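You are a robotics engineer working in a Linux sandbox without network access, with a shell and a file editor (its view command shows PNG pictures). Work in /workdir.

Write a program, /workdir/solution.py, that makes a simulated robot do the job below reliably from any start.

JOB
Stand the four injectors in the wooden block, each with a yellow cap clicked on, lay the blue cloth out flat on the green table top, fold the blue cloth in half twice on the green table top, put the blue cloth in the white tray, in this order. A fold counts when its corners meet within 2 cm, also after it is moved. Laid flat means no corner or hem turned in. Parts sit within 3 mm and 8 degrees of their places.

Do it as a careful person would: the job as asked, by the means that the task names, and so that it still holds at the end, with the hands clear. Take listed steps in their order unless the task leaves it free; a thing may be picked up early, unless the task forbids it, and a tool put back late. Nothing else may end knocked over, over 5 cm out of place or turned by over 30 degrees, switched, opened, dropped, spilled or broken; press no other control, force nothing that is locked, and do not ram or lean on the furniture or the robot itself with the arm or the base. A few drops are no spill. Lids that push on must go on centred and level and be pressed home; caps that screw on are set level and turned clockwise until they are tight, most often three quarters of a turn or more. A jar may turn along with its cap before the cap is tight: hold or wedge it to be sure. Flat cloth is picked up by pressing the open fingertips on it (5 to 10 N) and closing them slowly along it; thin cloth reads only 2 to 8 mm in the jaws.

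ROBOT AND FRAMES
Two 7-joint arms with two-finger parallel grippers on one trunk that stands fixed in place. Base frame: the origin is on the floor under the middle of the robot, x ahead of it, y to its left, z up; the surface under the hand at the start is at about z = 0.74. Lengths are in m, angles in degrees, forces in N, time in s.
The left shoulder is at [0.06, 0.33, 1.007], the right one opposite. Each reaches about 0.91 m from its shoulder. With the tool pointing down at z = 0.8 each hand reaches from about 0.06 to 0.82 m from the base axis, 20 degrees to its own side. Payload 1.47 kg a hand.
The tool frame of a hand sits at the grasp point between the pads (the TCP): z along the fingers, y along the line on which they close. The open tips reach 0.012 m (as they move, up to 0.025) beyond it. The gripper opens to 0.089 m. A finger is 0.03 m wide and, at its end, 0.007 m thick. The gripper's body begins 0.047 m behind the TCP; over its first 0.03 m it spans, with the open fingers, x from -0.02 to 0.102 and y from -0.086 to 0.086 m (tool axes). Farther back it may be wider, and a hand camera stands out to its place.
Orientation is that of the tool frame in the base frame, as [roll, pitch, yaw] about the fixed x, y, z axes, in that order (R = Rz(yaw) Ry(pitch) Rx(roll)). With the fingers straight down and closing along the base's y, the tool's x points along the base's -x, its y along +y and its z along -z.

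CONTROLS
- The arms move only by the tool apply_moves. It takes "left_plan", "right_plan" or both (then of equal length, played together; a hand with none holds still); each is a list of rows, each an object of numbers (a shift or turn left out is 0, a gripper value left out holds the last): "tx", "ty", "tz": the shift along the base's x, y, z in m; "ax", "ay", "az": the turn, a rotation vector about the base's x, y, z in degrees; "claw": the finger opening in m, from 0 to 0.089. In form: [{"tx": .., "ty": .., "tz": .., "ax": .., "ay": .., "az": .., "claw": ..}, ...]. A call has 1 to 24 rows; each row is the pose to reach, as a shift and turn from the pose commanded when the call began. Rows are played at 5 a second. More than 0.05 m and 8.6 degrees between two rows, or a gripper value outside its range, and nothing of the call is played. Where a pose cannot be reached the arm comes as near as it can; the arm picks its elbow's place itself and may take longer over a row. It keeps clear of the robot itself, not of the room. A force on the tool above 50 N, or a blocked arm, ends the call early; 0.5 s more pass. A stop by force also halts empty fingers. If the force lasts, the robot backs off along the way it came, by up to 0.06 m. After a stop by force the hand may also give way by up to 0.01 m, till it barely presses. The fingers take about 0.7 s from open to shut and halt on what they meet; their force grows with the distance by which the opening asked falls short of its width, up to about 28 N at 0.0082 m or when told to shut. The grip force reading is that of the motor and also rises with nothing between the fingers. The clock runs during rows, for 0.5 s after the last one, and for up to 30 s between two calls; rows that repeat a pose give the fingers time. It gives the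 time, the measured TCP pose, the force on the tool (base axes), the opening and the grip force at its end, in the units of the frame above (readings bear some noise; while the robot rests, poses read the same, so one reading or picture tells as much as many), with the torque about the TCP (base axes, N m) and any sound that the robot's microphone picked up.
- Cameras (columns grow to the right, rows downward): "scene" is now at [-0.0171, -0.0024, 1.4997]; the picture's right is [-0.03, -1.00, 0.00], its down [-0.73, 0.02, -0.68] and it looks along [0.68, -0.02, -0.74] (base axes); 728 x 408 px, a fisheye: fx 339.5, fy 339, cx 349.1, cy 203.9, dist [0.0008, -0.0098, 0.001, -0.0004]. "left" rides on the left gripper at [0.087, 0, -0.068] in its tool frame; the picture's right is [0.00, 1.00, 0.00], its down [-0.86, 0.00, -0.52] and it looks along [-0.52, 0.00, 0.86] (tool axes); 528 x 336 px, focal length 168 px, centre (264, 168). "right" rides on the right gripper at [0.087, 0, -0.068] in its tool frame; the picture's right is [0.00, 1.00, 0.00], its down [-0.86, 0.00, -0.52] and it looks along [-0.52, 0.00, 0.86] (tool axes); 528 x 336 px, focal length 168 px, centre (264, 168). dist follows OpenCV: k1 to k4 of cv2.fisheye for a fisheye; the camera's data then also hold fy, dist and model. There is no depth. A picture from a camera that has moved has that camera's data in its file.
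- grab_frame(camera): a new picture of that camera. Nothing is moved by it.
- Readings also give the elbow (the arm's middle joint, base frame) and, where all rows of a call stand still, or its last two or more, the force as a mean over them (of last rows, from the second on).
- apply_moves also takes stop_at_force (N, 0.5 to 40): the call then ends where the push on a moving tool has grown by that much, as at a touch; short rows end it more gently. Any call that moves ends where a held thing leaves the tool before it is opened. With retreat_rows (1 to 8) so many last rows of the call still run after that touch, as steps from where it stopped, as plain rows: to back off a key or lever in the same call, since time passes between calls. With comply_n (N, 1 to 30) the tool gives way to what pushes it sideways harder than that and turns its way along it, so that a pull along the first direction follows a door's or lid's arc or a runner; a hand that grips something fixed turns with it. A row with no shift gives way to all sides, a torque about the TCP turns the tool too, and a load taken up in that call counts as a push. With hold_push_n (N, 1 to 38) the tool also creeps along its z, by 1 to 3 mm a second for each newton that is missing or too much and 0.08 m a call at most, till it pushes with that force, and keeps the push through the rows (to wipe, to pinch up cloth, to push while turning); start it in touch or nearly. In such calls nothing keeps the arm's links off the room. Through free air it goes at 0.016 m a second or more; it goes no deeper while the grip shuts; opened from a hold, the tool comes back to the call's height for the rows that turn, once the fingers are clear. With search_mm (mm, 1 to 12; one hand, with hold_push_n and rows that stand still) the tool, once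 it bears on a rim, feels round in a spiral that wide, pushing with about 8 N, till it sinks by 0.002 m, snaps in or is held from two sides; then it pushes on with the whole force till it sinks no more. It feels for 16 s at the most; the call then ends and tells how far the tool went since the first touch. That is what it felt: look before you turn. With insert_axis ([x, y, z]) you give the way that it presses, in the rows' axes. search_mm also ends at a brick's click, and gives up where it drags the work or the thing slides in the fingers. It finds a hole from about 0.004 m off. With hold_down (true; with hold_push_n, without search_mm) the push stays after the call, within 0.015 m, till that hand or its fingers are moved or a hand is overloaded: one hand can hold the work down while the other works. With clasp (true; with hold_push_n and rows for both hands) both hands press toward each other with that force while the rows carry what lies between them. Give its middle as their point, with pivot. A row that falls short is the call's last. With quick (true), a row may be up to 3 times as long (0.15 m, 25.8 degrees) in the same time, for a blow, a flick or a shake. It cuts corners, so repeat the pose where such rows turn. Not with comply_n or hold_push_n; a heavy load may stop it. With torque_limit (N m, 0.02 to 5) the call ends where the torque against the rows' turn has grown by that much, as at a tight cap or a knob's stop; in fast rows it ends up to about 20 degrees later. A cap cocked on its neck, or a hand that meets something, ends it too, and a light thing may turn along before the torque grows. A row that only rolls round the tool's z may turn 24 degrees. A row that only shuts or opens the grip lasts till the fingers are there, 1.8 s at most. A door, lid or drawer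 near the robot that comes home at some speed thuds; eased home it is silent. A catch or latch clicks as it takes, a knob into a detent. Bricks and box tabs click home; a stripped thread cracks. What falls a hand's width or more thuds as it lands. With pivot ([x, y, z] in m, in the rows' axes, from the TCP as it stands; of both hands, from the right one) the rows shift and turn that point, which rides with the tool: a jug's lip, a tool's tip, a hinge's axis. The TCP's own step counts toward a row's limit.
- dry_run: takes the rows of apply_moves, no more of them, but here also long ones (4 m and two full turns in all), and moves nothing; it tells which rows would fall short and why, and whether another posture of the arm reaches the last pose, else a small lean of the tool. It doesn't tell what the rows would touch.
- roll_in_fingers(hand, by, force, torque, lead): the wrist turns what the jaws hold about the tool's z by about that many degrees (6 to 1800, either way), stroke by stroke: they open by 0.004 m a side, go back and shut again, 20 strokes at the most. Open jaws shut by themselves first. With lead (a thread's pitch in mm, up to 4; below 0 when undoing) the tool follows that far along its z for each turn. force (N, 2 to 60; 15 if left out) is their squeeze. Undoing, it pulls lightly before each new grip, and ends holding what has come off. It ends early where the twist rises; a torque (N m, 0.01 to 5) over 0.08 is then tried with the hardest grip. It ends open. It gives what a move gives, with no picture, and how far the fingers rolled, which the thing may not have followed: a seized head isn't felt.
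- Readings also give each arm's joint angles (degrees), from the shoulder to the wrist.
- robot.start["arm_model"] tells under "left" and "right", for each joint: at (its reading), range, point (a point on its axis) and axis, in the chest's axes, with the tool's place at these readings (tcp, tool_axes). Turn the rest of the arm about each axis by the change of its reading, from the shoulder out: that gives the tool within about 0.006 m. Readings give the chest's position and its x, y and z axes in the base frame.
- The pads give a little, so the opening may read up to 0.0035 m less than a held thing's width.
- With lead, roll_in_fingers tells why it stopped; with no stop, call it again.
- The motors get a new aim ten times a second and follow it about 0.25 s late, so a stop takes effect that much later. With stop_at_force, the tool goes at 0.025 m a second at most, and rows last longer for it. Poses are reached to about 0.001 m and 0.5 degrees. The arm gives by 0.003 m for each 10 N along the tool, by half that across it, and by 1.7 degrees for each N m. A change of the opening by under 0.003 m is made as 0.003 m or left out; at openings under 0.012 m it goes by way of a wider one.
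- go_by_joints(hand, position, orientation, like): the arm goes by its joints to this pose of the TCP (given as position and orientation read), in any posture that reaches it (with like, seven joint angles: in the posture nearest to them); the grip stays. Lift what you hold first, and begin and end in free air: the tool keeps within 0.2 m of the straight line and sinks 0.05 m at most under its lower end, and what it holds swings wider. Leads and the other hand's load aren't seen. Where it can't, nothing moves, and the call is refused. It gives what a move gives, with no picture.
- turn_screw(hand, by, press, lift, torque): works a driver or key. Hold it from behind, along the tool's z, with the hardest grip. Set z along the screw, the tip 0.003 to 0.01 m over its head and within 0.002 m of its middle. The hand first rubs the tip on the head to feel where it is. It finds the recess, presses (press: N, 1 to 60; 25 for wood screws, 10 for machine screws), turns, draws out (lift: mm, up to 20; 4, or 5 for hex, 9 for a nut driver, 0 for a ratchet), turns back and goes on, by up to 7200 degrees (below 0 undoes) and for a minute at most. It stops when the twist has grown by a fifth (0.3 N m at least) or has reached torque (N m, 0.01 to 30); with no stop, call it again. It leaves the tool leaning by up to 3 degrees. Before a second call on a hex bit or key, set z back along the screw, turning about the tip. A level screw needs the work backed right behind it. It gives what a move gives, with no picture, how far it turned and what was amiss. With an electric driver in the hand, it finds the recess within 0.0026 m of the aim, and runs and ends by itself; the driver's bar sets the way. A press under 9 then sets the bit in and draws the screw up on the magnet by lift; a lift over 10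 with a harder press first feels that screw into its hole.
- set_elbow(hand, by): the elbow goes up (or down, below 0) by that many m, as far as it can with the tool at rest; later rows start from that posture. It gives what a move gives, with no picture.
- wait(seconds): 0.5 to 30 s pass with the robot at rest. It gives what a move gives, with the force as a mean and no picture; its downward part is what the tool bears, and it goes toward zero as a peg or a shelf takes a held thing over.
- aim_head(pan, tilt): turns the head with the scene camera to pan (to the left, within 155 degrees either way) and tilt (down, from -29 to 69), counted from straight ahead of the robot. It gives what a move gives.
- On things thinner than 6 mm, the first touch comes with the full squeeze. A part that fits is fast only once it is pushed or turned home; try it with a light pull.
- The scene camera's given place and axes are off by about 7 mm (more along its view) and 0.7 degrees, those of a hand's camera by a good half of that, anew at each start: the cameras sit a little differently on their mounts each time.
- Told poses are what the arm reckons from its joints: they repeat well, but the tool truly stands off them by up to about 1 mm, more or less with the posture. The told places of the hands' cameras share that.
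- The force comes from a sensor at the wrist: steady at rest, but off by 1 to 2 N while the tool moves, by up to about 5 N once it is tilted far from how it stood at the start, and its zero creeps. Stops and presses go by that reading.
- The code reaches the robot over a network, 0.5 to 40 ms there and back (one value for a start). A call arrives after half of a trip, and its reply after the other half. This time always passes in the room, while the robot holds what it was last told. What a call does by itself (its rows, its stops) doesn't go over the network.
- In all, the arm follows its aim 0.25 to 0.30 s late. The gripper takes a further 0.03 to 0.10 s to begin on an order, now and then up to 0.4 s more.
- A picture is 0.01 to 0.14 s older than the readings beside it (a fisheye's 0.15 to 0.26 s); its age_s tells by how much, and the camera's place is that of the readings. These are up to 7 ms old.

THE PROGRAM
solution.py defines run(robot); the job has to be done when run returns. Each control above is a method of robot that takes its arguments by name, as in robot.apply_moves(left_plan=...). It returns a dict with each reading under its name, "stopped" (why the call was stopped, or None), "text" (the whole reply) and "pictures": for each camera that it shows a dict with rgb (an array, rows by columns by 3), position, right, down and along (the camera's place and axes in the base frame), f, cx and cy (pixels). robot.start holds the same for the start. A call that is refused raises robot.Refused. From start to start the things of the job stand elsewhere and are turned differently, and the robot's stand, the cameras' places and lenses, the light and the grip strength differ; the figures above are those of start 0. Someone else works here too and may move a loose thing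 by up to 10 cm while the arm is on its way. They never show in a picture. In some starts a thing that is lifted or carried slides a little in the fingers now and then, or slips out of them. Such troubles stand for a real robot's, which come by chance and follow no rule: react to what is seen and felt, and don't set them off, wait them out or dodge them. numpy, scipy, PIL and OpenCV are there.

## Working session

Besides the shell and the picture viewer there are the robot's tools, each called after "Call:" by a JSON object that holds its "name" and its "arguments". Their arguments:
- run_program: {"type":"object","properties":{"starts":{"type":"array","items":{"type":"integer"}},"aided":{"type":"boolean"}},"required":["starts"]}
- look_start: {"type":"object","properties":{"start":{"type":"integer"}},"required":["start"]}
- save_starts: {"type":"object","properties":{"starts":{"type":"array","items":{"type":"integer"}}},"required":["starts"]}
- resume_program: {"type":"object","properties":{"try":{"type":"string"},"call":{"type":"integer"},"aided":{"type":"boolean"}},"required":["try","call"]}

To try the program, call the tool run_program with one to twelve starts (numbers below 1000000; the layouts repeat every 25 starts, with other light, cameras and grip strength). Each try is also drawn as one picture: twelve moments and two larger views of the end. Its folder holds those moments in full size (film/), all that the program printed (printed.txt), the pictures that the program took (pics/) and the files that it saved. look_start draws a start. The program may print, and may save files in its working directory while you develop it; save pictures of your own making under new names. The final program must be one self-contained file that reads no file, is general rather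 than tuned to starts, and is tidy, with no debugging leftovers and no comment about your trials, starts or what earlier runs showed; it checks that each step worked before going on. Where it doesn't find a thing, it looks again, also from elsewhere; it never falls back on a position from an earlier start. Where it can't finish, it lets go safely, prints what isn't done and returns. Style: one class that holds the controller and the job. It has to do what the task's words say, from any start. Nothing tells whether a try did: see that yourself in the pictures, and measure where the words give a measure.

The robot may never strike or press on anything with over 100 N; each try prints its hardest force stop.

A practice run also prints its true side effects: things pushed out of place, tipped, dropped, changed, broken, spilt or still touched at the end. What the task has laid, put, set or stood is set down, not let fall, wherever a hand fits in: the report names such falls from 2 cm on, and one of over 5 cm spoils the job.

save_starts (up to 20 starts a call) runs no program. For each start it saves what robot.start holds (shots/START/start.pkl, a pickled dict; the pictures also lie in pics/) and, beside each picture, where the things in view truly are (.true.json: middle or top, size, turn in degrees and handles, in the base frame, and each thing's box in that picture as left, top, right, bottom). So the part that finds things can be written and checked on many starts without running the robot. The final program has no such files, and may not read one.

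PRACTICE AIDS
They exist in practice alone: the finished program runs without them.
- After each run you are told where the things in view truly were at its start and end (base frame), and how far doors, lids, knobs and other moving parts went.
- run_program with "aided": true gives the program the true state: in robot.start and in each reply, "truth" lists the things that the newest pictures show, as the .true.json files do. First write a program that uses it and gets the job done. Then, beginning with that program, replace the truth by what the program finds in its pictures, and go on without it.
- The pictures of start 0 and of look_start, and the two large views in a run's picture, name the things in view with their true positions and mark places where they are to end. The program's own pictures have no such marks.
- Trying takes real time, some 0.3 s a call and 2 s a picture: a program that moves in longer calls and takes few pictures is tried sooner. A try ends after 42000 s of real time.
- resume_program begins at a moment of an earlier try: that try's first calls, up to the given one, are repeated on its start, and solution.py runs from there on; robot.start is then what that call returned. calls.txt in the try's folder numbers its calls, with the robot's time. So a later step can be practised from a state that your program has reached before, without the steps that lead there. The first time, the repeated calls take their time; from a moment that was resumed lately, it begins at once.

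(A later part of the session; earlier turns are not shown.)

```bash
cd /workdir && ls && ls dev && wc -l dev/*.py | tail -50 && cat b.sh fo.sh cl.sh cm.sh sm.sh lg2.sh
```

```text
__pycache__
b.sh
cl.sh
cm.sh
data
dev
dev_old
fo.sh
lg.sh
lg2.sh
pics
runs
shots
sm.sh
solution.py
start0
tab.py
v.sh
00_head.py
02_pictures.py
03_shapes.py
04_finding.py
05_planning.py
06_cloth.py
10_motion.py
11_looking.py
12_handling.py
13_injectors.py
14_cloth.py
15_folding.py
base0.py
build.py
built.py
dbg.py
e1.py
e10.py
e11.py
e12.py
e13.py
e14.py
e15.py
e16.py
e17.py
e18.py
e19.py
e2.py
e20.py
e3.py
e4.py
e5.py
e6.py
e7.py
e8.py
e9.py
ecommon.py
ed.py
fake.py
mont.py
off.py
old14.txt
old14b.txt
old14c.txt
old15.txt
r6.py
show.py
t1.py
t2.py
t3.py
t4.py
tcommon.py
   101 dev/00_head.py
   119 dev/02_pictures.py
    95 dev/03_shapes.py
   308 dev/04_finding.py
   111 dev/05_planning.py
    74 dev/06_cloth.py
   211 dev/10_motion.py
   167 dev/11_looking.py
   168 dev/12_handling.py
   226 dev/13_injectors.py
   247 dev/14_cloth.py
    90 dev/15_folding.py
    33 dev/base0.py
     8 dev/build.py
  2002 dev/built.py
    67 dev/dbg.py
    30 dev/e1.py
    23 dev/e10.py
    14 dev/e11.py
    33 dev/e12.py
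     7 dev/e13.py
     8 dev/e14.py
    67 dev/e15.py
    14 dev/e16.py
    30 dev/e17.py
    10 dev/e18.py
    22 dev/e19.py
    54 dev/e2.py
    15 dev/e20.py
    26 dev/e3.py
    13 dev/e4.py
    15 dev/e5.py
    16 dev/e6.py
    24 dev/e7.py
    14 dev/e8.py
     9 dev/e9.py
     0 dev/ecommon.py
     6 dev/ed.py
    66 dev/fake.py
    15 dev/mont.py
    27 dev/off.py
    10 dev/r6.py
     9 dev/show.py
    15 dev/t1.py
    37 dev/t2.py
    32 dev/t3.py
    29 dev/t4.py
    23 dev/tcommon.py
  4740 total
#!/bin/bash
cd /workdir; (cat dev/ecommon.py; echo; cat "$@") > /tmp/x.py; python3 dev/build.py /tmp/x.py; python3 -m py_compile solution.py
#!/bin/bash
# one-line-per-stage summary of cloth runs
python3 - "$@" <<'PY'
import sys,re,glob,numpy as np
for d in sorted(glob.glob('/workdir/runs/'+sys.argv[1]+'*')):
    L=[re.sub(r'array|np.float64','',l.rstrip()) for l in open(d+'/log.txt')]; out=d.split('start')[-1]+':'; stage=0; on=0
    for i,l in enumerate(L):
        K=np.array([[int(x) for x in k] for k in re.findall(r'\((-?\d+),(-?\d+),(-?\d+)\)',l)]); nx=L[i+1] if i+1<len(L) else ''
        if 'CLOTH' in l: on=1
        if not on: continue
        rel=lambda:' '.join('%d,%d'%tuple(k[:2]-K[0,:2]) for k in K[1:])
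        if 'CLOTH' in l:
            w=l.split()
            if nx.startswith('  flat'): out+=' %s:%.0f/%.0f'%(w[0][1:],float(w[3])*100,float(nx.split()[1])*1000)
            elif nx.startswith('mis1'): out+='\n   F1 %s m%.0f'%(w[0],float(nx.split()[1])*1000)+(' %s %s'%((K[3]-K[0])[:2],(K[2]-K[1])[:2]) if len(K) else '')
            else: out+=' | %s %s %s'%(w[0],w[3],re.sub(r'(\.\d{3})\d+',r'\1',nx)[:44])+(' SP%.0f (%s) top%s'%(max(np.linalg.norm(a-b) for a in K for b in K),rel(),w[5][2:]) if len(K) else '')
        elif ' pinch ' in l: out+=' P'+','.join(h[0]+str(round(float(x)*1e4)) for h,x in re.findall(r"'(left|right)': \(.*?, -?\d+, ([\d.]+)\)",l))
        elif ' drag ' in l: out+=' d'
        elif 'hang2' in l and len(K): out+=' hang(%s z%s)'%(rel(),K[:,2])
        elif l.startswith('  fold2'): out+=' '+' '.join(l.split()[1:4])
        elif l.startswith('  retake'): w=l.split(); out+='\n   R s%s t%s w%s'%(w[1],w[2],w[5])
        elif 'STOP' in l: out+=' LOST' if 'left the tool' in l else ' STOP['+l[-70:]+']'
        elif 'TEXT' in l: out+=' !'+('reach' if 'stretched' in l else l.split('TEXT')[1][:110])
        elif 'Error' in l or 'Trouble' in l or 'ot done' in l: out+=' '+l[:90]
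    print(re.sub(r' +',' ',out).replace('[ ','['))
PY
#!/bin/bash
# condensed cloth log
python3 - "$@" <<'PY'
import sys,re,glob
for d in sorted(glob.glob('/workdir/runs/'+sys.argv[1]+'*')):
    print('==',d.split('/')[-1]); lo,hi=(int(x) for x in (sys.argv[2:4] or (0,99999))); n=0; taut=[]
    for l in open(d+'/log.txt'):
        l=re.sub(r'array|np.float64','',l.rstrip()); l=re.sub(r' +',' ',l).replace('[ ','[').replace(' ]',']')
        l=re.sub(r'(\.\d{4})\d+',r'\1',l).replace('; the commanded pose is now the measured one','').replace('apply_moves stopped in ','').replace('the held thing left the tool','LOST')
        if l.startswith(('cal',' File',' ^',' ~')) or l.endswith('can: row 1') or l.startswith(' elbow') or '^^' in l or 'stops so far' in l: continue
        m=re.search(r'#(\d+)',l); n=int(m[1]) if m else n
        if l.startswith(' taut'): w=l.split(); taut.append('%d:%.1f'%(float(w[1])*1000,float(w[2]))); continue
        if taut and lo<=n<=hi: print(' taut',*(taut if len(taut)<5 else [taut[0],'..']+taut[-3:]))
        taut=[]
        if ' pinch ' in l: l=re.sub(r"[{}'():]|, 0\.\d+\]",'',l).replace('left','L').replace('right','R')
        if lo<=n<=hi: print(l[:170])
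PY
#!/bin/bash
# montage of cloth pictures: cm.sh RUN scale starts...
python3 - "$@" <<'PY'
import sys,glob,cv2,numpy as np
run,sc=sys.argv[1],float(sys.argv[2]); rows=[]
for s in sys.argv[3:]:
    s,_,r=s.partition(':'); lo,hi=(int(x) for x in (r.split('-') if r else (0,9999)))
    ims=[]
    for f in sorted(glob.glob('/workdir/runs/%s_start%s/c0*.png'%(run,s))):
        n=int(f[-8:-4])
        if lo<=n<=hi:
            i=cv2.resize(cv2.imread(f)[10:235,15:-15],None,fx=sc,fy=sc,interpolation=cv2.INTER_AREA); cv2.putText(i,'%s:%d'%(s,n),(2,10),0,0.35,(0,255,255),1); ims.append(i)
    rows+=ims
cols=int(1500/rows[0].shape[1])
while len(rows)%cols: rows.append(rows[0]*0)
cv2.imwrite('/workdir/pics/m.png',np.vstack([np.hstack(rows[i:i+cols]) for i in range(0,len(rows),cols)]))
PY
#!/bin/bash
# scene crops: sm.sh RUN [half] [scale]
python3 - "$@" <<'PY'
exec(open('/workdir/dev/off.py').read())
import os
ims=[]; H=int(sys.argv[2]) if len(sys.argv)>2 else 70; sc=float(sys.argv[3]) if len(sys.argv)>3 else 1.7
for d in sorted(glob.glob('/workdir/runs/'+sys.argv[1]+'*')):
    run=os.path.basename(d); spot=pickle.load(open(sorted(glob.glob(d+'/st*.pkl'))[0],'rb'))['spot']
    for k in nums(run,'scene'):
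        p=pic(run,k); v=spot+[0.04,0,0.04]-np.array(p['position']); x,y,z=v@p['right'],v@p['down'],v@p['along']; r=np.hypot(x,y); th=np.arctan2(r,z); u,w=int(p['cx']+p['f']*th*x/r),int(p['cy']+p['f']*th*y/r)
        i=cv2.resize(p['rgb'][w-H:w+H,u-int(H*1.2):u+int(H*1.2)],None,fx=sc,fy=sc,interpolation=cv2.INTER_CUBIC).copy(); cv2.putText(i,str(k),(2,10),0,0.35,(255,255,0),1); ims.append(i)
tile(ims,min(len(ims),1450//ims[0].shape[1]))
PY
#!/bin/bash
# condensed log with surveys shown as differences
python3 - "$@" <<'PY'
import sys,re,glob
for d in sorted(glob.glob('/workdir/runs/'+sys.argv[1]+'*')):
    print('==',d.split('/')[-1]); prev=[]; lo,hi=(int(x) for x in (sys.argv[2:4] or (0,99999))); n=0
    for l in open(d+'/log.txt'):
        l=re.sub(r'array|np.float64','',l.rstrip()); l=re.sub(r' +',' ',l).replace('[ ','[').replace(' ]',']').replace('injector','inj')
        l=re.sub(r'(\.\d{4})\d+',r'\1',l)
        l=l.replace('; the commanded pose is now the measured one','').replace('apply_moves stopped in ','')
        if l.startswith(('cal','{')) or 'it sank and' in l or 'since the first touch' in l or l.endswith('can: row 1') or l.startswith(' elbow'): continue
        m=re.search(r'#(\d+)',l); n=int(m[1]) if m else n
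        if re.match(r'#\d+ S\d',l):
            w=l.split(); cur=[]; out=[]
            for x in w[3:]:
                m=re.match(r'([ic])\((-?\d+),(-?\d+),(-?\d+)\)',x)
                if not m: out.append(x); continue
                p=(m[1],int(m[2]),int(m[3])); cur.append(p)
                if not any(q[0]==p[0] and abs(q[1]-p[1])+abs(q[2]-p[2])<9 for q in prev): out.append(x)
            prev=cur; l=' '.join(w[:3]+out)+' n%d'%len(cur)
        if lo<=n<=hi: print(l[:200])
PY
```

```bash
cd /workdir && cat dev/build.py; ls dev/parts 2>/dev/null; cat dev/e20.py
```

```text
import sys,glob
parts=sorted(glob.glob('/workdir/dev/[0-9][0-9]_*.py'))
s=''.join(open(p).read() for p in parts)
if len(sys.argv)>1:
    s=s.replace('\ndef run(robot):','\ndef run_final(robot):')
    s+='\n'+open('/workdir/dev/dbg.py').read()+'\n'+open(sys.argv[1]).read()
open('/workdir/solution.py','w').write(s)
open('/workdir/dev/built.py','w').write(s)
def variant(i):
    r=(0,12)[i%2]
    return dict(op2=(0.05,0.058)[i//2%2],roll3=-48,under=0.01,path2=[(-0.2,0.165,0),(-0.2,0.15,0),(-0.10,0.114,0),(-0.055,0.08,r/2),(-0.01,0.03,r),(0.025,0.012,r),(0.03,0.007,r)])
def run(robot):
    j=Dbg(robot); j.limit=560; t0=time.time(); j.v=variant(START)
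    try:
        j.set_up(); j.scene.heaps=[]; j.park('left'); j.choose_spot()
        j.scene.things=[make_thing('injector',h+UP*0.005,UP,(n,i)) for n in ('block','rack') for i,h in enumerate(holes_of(j.scene.boxes[n]))]
        c=j.spread_cloth(False)
        j.first_fold(c); j.set_down(); c=j.see_cloth(); print('mis1',misfold(c,(CLOTH/2,CLOTH)))
        j.second_fold(c); j.set_down(); c=j.see_cloth(); print('mis2',misfold(c,(CLOTH/2,CLOTH/2))); j.park('right')
        j.put_in_tray(c); t=j.scene.boxes['tray']; c=j.see_cloth('left',t.top,(0,),0.25,False); o=(c.outline-t.top)@t.turn; print('tray',o.min(0)[:2],o.max(0)[:2])
        print('DONE',j.n,j.state['clock'],time.time()-t0)
    except Exception:
        import traceback; print(traceback.format_exc())
```

```bash
cd /workdir && cat dev/00_head.py dev/06_cloth.py dev/10_motion.py
```

```text
"""Stand four capped injectors in the block, then spread, fold and put away the blue cloth."""
from functools import lru_cache
from itertools import combinations, permutations, product
from types import SimpleNamespace as Record

import cv2
import numpy as np
from scipy import ndimage
from scipy.optimize import least_squares, minimize
from scipy.spatial.transform import Rotation

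HANDS = ("left", "right")
OTHER = {"left": "right", "right": "left"}
SIDE = {"left": 1.0, "right": -1.0}
UP = np.array([0.0, 0.0, 1.0])
DOWN = np.diag([1.0, -1.0, -1.0])
OPEN = 0.089
TIP = 0.025
CLOTH = 0.31
ROOMY, TIGHT = 0.0028, 0.001
CAMERA_AT = np.array([0.087, 0.0, -0.068])
CAMERA_AXES = np.array([[0.0, 1.0, 0.0], [-0.8557, 0.0, -0.5175], [-0.5175, 0.0, 0.8557]]).T
TABLE_COLOUR = np.array([86, 110, 90], np.float32)


class Trouble(Exception):
    """A step could not be done."""


# ---------------------------------------------------------------------- geometry

def unit(v):
    v = np.asarray(v, float)
    return v / max(np.linalg.norm(v), 1e-12)


def apart(a, b):
    """The level distance between two places."""
    return float(np.hypot(a[0] - b[0], a[1] - b[1]))


def heading(degrees):
    return np.array([np.cos(np.radians(degrees)), np.sin(np.radians(degrees)), 0.0])


def bearing(v):
    return float(np.degrees(np.arctan2(v[1], v[0])))


def wrap(degrees, period=360.0):
    return (degrees + period / 2) % period - period / 2


def at(xy, z):
    return np.array([xy[0], xy[1], z], float)


def spin(vector):
    """The rotation matrix of a rotation vector in radians."""
    return cv2.Rodrigues(np.asarray(vector, float))[0]


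def attitude(yaw, pitch=0.0, roll=0.0):
    """Tool axes, counted from fingers down and camera ahead; a pitch below 0 points the fingers ahead."""
    return Rotation.from_euler("ZYX", [yaw, pitch, roll], degrees=True).as_matrix() @ DOWN


def trailing(yaw, roll, slant=0.0):
    """Tool axes rolled to let a cloth trail from the fingers, which slant toward the camera within the cloth's plane."""
    return Rotation.from_euler("ZXY", [yaw, roll, -slant], degrees=True).as_matrix() @ DOWN


def tip_reach(opening):
    """How far the fingertips stand beyond the TCP at this opening."""
    return -0.030 + np.sqrt(0.055 ** 2 - (opening / 2 - 0.009) ** 2)


def arm_chain(model, joints):
    """The tool's place and axes in the chest's frame, and the Jacobian, at these joint angles."""
    turn, shift, points, axes = np.eye(3), np.zeros(3), [], []
    for point, axis, change in zip(model.point, model.axis, np.radians(joints - model.at)):
        points.append(turn @ point + shift)
        axes.append(turn @ axis)
        turn = turn @ spin(axis * change)
        shift = points[-1] - turn @ point
    place = turn @ model.tcp + shift
    return place, turn @ model.tool_axes.T, np.hstack([np.cross(axes, place - points), axes]).T


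def strain(joints):
    """0 for a posture at ease, 1 and more near a joint's end, full stretch or the straight wrist."""
    if joints is None:
        return np.inf
    return max(0.0, (-joints[1] - 30) / 35, (joints[3] - 130) / 30, (75 - joints[3]) / 35,
               (abs(joints[4]) - 60) / 60, (50 - joints[5]) / 30, (joints[5] - 125) / 30,
               (abs(joints[6]) - 125) / 40)


def within_reach(joints):
    return joints is not None and 58 < joints[3] < 164


# ---------------------------------------------------------------------- the cloth's outline

def find_cloth(views, scene):
    """The patch of the table that all views show blue: its points, outline and share of the whole cloth."""
    step = 0.002
    grid = level_grid(at(scene.boxes["board"].top + [0.15, -0.33, 0], scene.table + 0.003), (0.4, 0.5), step)
    shown, count = np.ones(grid.shape[:2]), np.zeros(grid.shape[:2])
    for view in views:
        pixels = project(view, grid)
        seen = sample(view.free, pixels) > 0.99
        shown, count = np.where(seen, np.minimum(shown, sample(view.maps["cloth"], pixels)), shown), count + seen
    mask = (shown > 0.5) & (count > 0) & (inside_by(scene.edges, grid) > -0.015) & (box_distance(scene.boxes["basket"], grid) > 0.03)
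    labels, _ = ndimage.label(ndimage.binary_opening(mask))
    sizes = np.bincount(labels.ravel())[1:]
    if not len(sizes) or sizes.max() * step ** 2 < 0.04 * CLOTH ** 2:
        return None
    mask = ndimage.binary_fill_holes(labels == 1 + np.argmax(sizes))
    columns, rows = max(cv2.findContours(mask.astype(np.uint8), cv2.RETR_EXTERNAL, cv2.CHAIN_APPROX_NONE)[0], key=len)[:, 0].T
    cloth = Record(points=grid[mask], outline=grid[rows, columns], share=mask.sum() * (step / CLOTH) ** 2,
                   whole=count[ndimage.binary_dilation(mask, iterations=2)].min() > 0)
    cloth.middle = cloth.points.mean(axis=0)
    box = cv2.boxPoints(cv2.minAreaRect(cloth.outline[:, :2].astype(np.float32)))
    cloth.frame = np.array(sorted((at(corner, grid[0, 0, 2]) for corner in box), key=lambda corner: bearing(corner - cloth.middle)))
    sides = [unit(b - a) for a, b in zip(cloth.frame, np.roll(cloth.frame, -1, axis=0))]
    cloth.corners = np.array([cloth.outline[np.argmax(cloth.outline @ (before - after))] for before, after in zip(np.roll(sides, 1, axis=0), sides)])
    return cloth


def inward_from(cloth, tip, reach=0.06):
    """The direction from a tip of the outline into the cloth."""
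    return unit(cloth.points[np.linalg.norm(cloth.points - tip, axis=1) < reach].mean(axis=0) - tip)


def edge_of(cloth, way):
    """The two far (1) or near (-1) corners, the left one first."""
    corners = cloth.corners[np.argsort(-way * cloth.corners[:, 0])[:2]]
    return corners[np.argsort(-corners[:, 1])]


def sharp_tips(cloth):
    """The tips of the outline, clockwise, each with the angle that the cloth fills around it."""
    outline = cloth.outline[::2]
    distances = np.linalg.norm(outline[:, None, :2] - cloth.points[::3, :2], axis=2)
    area = 3 * cloth.share * CLOTH ** 2 / len(cloth.points)
    angles = np.mean([(distances < reach).sum(axis=1) * area / (np.pi * reach ** 2) * 360 for reach in (0.025, 0.05)], axis=0)
    near = np.linalg.norm(outline[:, None] - outline, axis=2) < 0.03
    tips = [(outline[index], angles[index]) for index in range(len(outline))
            if angles[index] < 145 and index == np.argmin(np.where(near[index], angles, 360))]
    return sorted(tips, key=lambda tip: -bearing(tip[0] - cloth.middle))


def whole_edges(cloth):
    """Pairs of tips that may be the ends of one side, each with a cost; the left end first, as seen from the cloth."""
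    edges = []
    for (left, left_angle), (right, right_angle) in permutations(sharp_tips(cloth), 2):
        outward = np.cross(UP, unit(right - left))
        beyond = ((cloth.points - left) @ outward > 0.01).mean()
        cost = abs(apart(left, right) - CLOTH) / 0.02 + (abs(left_angle - 100) + abs(right_angle - 100)) / 20 + beyond / 0.04
        edges.append(Record(ends=(left, right), turn=bearing(outward), cost=cost))
    return sorted(edges, key=lambda edge: edge.cost)


def unflatness(cloth):
    """How far the outline falls short of the whole square: at its corners, in its size, or on average along two sides."""
    sizes = np.linalg.norm(cloth.frame[:2] - cloth.frame[1:3], axis=1)
    missing = sizes.prod() - cloth.share * CLOTH ** 2
    return max(np.linalg.norm(cloth.corners - cloth.frame, axis=1).max(), CLOTH + 0.003 - sizes.min(), missing / (2 * CLOTH))


def misfold(cloth, size):
    """How far the sides of the outline differ from those of a cloth folded to this depth and width."""
    sides = [np.linalg.norm(corners - np.roll(corners, -1, axis=0), axis=1).reshape(2, 2) for corners in (cloth.corners, cloth.frame)]
    return np.abs(np.vstack(sides) - size - 0.003).max()

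class Job:
    """The controller of the two arms, and the job that they do."""

    def __init__(self, robot):
        self.robot = robot
        self.state = robot.start
        self.models = {hand: Record(**{key: np.array(value, float) for key, value in robot.start["arm_model"][hand].items()})
                       for hand in HANDS}
        self.chest = np.array(robot.start["chest position"], float)
        self.mounts = {hand: np.zeros(6) for hand in HANDS}
        self.gains = {hand: np.ones(3, np.float32) for hand in HANDS}
        self.scene = Record(table=0.74, boxes={}, things=[], heaps=[], edges=None, area=None)
        self.heard = ""
        self.least_room = ROOMY
        self.failed = []
        self.doubted = []
        self.slid = {}
        self.clicked = set()
        self.spot = None
        self.facing = {}
        self.tries = 0

    # ------------------------------------------------------------------ readings

    def call(self, name, **arguments):
        reply = getattr(self.robot, name)(**arguments)
        if "left_position" in reply:
            self.state = reply
        self.heard += "".join(line for line in reply["text"].splitlines() if line.startswith("heard"))
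        return reply

    def position(self, hand):
        return np.array(self.state[hand + "_position"], float)

    def axes(self, hand):
        return Rotation.from_euler("xyz", self.state[hand + "_orientation"], degrees=True).as_matrix()

    def joints(self, hand):
        return np.array(self.state[hand + "_joint angles"], float)

    def width(self, hand):
        return self.state[hand + "_gripper_width"]

    def force(self, hand):
        return np.array(self.state[hand + "_force"], float)

    # ------------------------------------------------------------------ postures

    def azimuth(self, hand, place):
        """The direction from the hand's shoulder to a place."""
        return bearing(np.asarray(place) - self.chest - self.models[hand].point[0])

    def posture(self, hand, place, axes, near=None):
        """The joint angles of the plain elbow-up posture for a pose, or None; near is a posture to go on from."""
        if near is None:
            swing = self.azimuth(hand, place - 0.2 * axes[:, 2])
            twist = wrap(bearing(axes[:, 0] + np.cross(axes[:, 1], -UP)) - swing)
            joints = np.array([-SIDE[hand] * swing, 0.0, 0.0, 110.0, 0.0, 70.0, SIDE[hand] * twist])
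        else:
            joints = np.array(near, float)
        moving = [0, 1, 3, 4, 5, 6]
        for _ in range(30):
            reached, turned, jacobian = arm_chain(self.models[hand], joints)
            miss = np.r_[place - self.chest - reached, cv2.Rodrigues(axes @ turned.T)[0][:, 0]]
            if np.abs(miss).max() < 0.001:
                if near is None:
                    joints[6] = wrap(joints[6])
                return joints
            part = jacobian[:, moving]
            change = np.degrees(np.linalg.solve(part.T @ part + 1e-4 * np.eye(6), part.T @ miss))
            joints[moving] += change * min(1.0, 20.0 / np.abs(change).max())
        return None

    def path_strain(self, hand, poses):
        """The worst strain of the arm along a path of poses."""
        joints, worst = None, 0.0
        for place, axes in self.between(poses, 0.06, 20.0):
            joints = self.posture(hand, place, axes, joints)
            if joints is not None and place is poses[0][0] and apart(place, self.position(hand)) < 0.002:
                joints[6] = self.joints(hand)[6] + wrap(joints[6] - self.joints(hand)[6])
            worst = max(worst, strain(joints))
            if worst > 2:
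                break
        return worst

    def leaning(self, hand, place, axes, beyond=0.0):
        """The pose with the TCP, or a point beyond it, at a place, leaning out or in only as much as the reach demands."""
        across = heading(self.azimuth(hand, place) - 90)
        for lean in range(0, 76, 4) if apart(place, self.chest + self.models[hand].point[0]) > 0.4 else range(0, -62, -4):
            turned = spin(across * np.radians(lean)) @ axes
            if within_reach(self.posture(hand, place - beyond * turned[:, 2], turned)):
                break
        return place - beyond * turned[:, 2], turned

    # ------------------------------------------------------------------ moving

    @staticmethod
    def steps(start, end, step, turn):
        angle = Rotation.from_matrix(end[1] @ start[1].T).magnitude()
        return max(int(np.ceil(max(np.linalg.norm(end[0] - start[0]) / step, np.degrees(angle) / turn) - 1e-6)), 1)

    @staticmethod
    def leg(start, end, count):
        vector = Rotation.from_matrix(end[1] @ start[1].T).as_rotvec()
        return [(start[0] + (end[0] - start[0]) * part, spin(vector * part) @ start[1])
                for part in np.arange(1, count + 1) / count]

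    def between(self, poses, step, turn):
        """The poses along a path, no farther apart than a step and a turn."""
        return poses[:1] + [pose for start, end in zip(poses, poses[1:])
                            for pose in self.leg(start, end, self.steps(start, end, step, turn))]

    def pose(self, hand):
        return self.position(hand), self.axes(hand)

    def follow(self, paths, step=0.04, claws=None, **options):
        """Lead the hands together through their waypoints, each a pose or a place; tell whether they got there."""
        while True:
            ends, tracks = {hand: self.pose(hand) for hand in paths}, {hand: [] for hand in paths}
            for points in zip(*paths.values()):
                starts = ends
                ends = {hand: (np.asarray(point[0], float), point[1]) if isinstance(point, tuple)
                        else (np.asarray(point, float), starts[hand][1]) for hand, point in zip(paths, points)}
                count = max(self.steps(starts[hand], ends[hand], step, 7.5) for hand in paths)
                for hand in paths:
                    tracks[hand] += self.leg(starts[hand], ends[hand], count)
            plans = {}
            for hand, track in tracks.items():
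                place, axes = self.pose(hand)
                rows = [dict(zip(("tx", "ty", "tz", "ax", "ay", "az"), map(float, np.r_[
                    goal - place, Rotation.from_matrix(turned @ axes.T).as_rotvec(degrees=True)]))) for goal, turned in track[:22]]
                if claws and hand in claws:
                    rows = [dict(row, claw=float(claws[hand])) for row in rows]
                plans[hand + "_plan"] = rows + rows[-1:] * (2 if len(track) <= 22 else 0)
            if self.call("apply_moves", **plans, **options)["stopped"]:
                return False
            missed = max(np.linalg.norm(self.position(hand) - track[:22][-1][0]) for hand, track in tracks.items())
            paths = {hand: track[22:] for hand, track in tracks.items()}
            if missed > 0.04 or not any(paths.values()):
                return missed < 0.005

    def move(self, hand, place, axes=None, claw=None, **options):
        goal = (place, self.axes(hand) if axes is None else axes)
        return self.follow({hand: [goal]}, claws=None if claw is None else {hand: claw}, **options)

    def shift(self, hand, by, **options):
        return self.move(hand, self.position(hand) + by, **options)

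    def grip(self, hands, opening):
        hands = [hands] if isinstance(hands, str) else hands
        self.call("apply_moves", **{hand + "_plan": [{"claw": float(opening)}] for hand in hands})

    def swing(self, hand, place, axes):
        """Go by the joints, through free air, to a pose in the plain posture."""
        joints = self.posture(hand, np.asarray(place, float), axes)
        if joints is None:
            raise Trouble(f"the {hand} hand cannot reach where it has to go")
        self.call("go_by_joints", hand=hand, position=[float(v) for v in place], like=[float(v) for v in joints],
                  orientation=[float(v) for v in Rotation.from_matrix(axes).as_euler("xyz", degrees=True)])

    def raise_elbow(self, hand):
        """The elbow sags outward as the arm works, which costs reach; put it back on top."""
        if abs(np.prod(np.sin(np.radians(self.joints(hand)[1:3])))) > 0.35:
            self.call("set_elbow", hand=hand, by=0.3)

    def route(self, room, body, poses, low):
        """A path raised to pass over all that lies below it: on one level, or low, with the lie of the land."""
        steps = self.between(poses, 0.012, 7.0)
        places, heights = np.array([place for place, _ in steps]), np.zeros(len(steps))
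        ends = places[[0, -1], 2]
        points = placed(body, [(at(place, 0), axes) for place, axes in steps])
        for level in np.arange(ends.min() + 0.25, ends.min() - 0.001, -0.01):
            unknown = heights == 0
            if unknown.any():
                heights[unknown] = np.where(clearance(room, points[unknown] + UP * level) < 0.012, level + 0.01, 0)
        heights = ndimage.maximum_filter1d(np.maximum(heights, ends.min()), 3)
        if not low:
            return [(at(place, max(place[2], heights.max())), axes) for place, axes in poses]
        heights[[0, -1]] = np.maximum(heights[[0, -1]], ends)
        order = np.arange(len(steps))
        heights = (heights - 0.012 * np.abs(order[:, None] - order)).max(axis=1)
        return [(at(place, height), axes) for (place, axes), height in zip(steps, heights)]

    def travel(self, hand, goal, opening=None, held=None):
        """Take a hand to a pose by a way that is clear and easy on the arm; what it holds goes low and slowly."""
        start, room = self.pose(hand), obstacles(self.scene, *([held.thing] if held else []))
        widths = np.linspace(self.width(hand), self.width(hand) if opening is None else opening, 3)
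        body = np.vstack([gripper_points(width) for width in set(widths.round(3))] + ([held.skin] if held else []))
        middle, options = (start[0] + goal[0]) / 2, []
        for twist in (None, 0, 60, -60, 110, -110):
            midway = [] if twist is None else [self.leaning(hand, middle, attitude(self.azimuth(hand, middle) + twist))]
            way = self.route(room, body, [start, *midway, goal], held)
            options.append((self.path_strain(hand, [start, *way, goal]), way))
            if options[-1][0] < 1.05:
                break
        worst, way = min(options, key=lambda option: option[0])
        tight = clearance(room, placed(body, [start, goal])) < 0.012
        if tight[0]:
            self.move(hand, *way[0], step=0.015, stop_at_force=15)
        self.raise_elbow(hand)
        high = max(goal[0][2], self.scene.table + 0.24)
        if worst > 0.2 + max(1.4, *(strain(self.posture(hand, *end)) for end in (start, goal))):
            self.move(hand, *self.leaning(hand, at(start[0], max(start[0][2], high)), start[1]))
            self.swing(hand, *self.leaning(hand, at(goal[0], high), goal[1]))
            way = way[-1:]
        way = way if held else [pose for pose in way for _ in range(2)]
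        arrived = self.follow({hand: way + ([] if tight[1] else [goal])}, step=0.018 if held else 0.04,
                              claws=None if opening is None else {hand: opening})
        self.raise_elbow(hand)
        return self.move(hand, *goal, step=0.015, stop_at_force=8) if arrived and tight[1] else arrived
```

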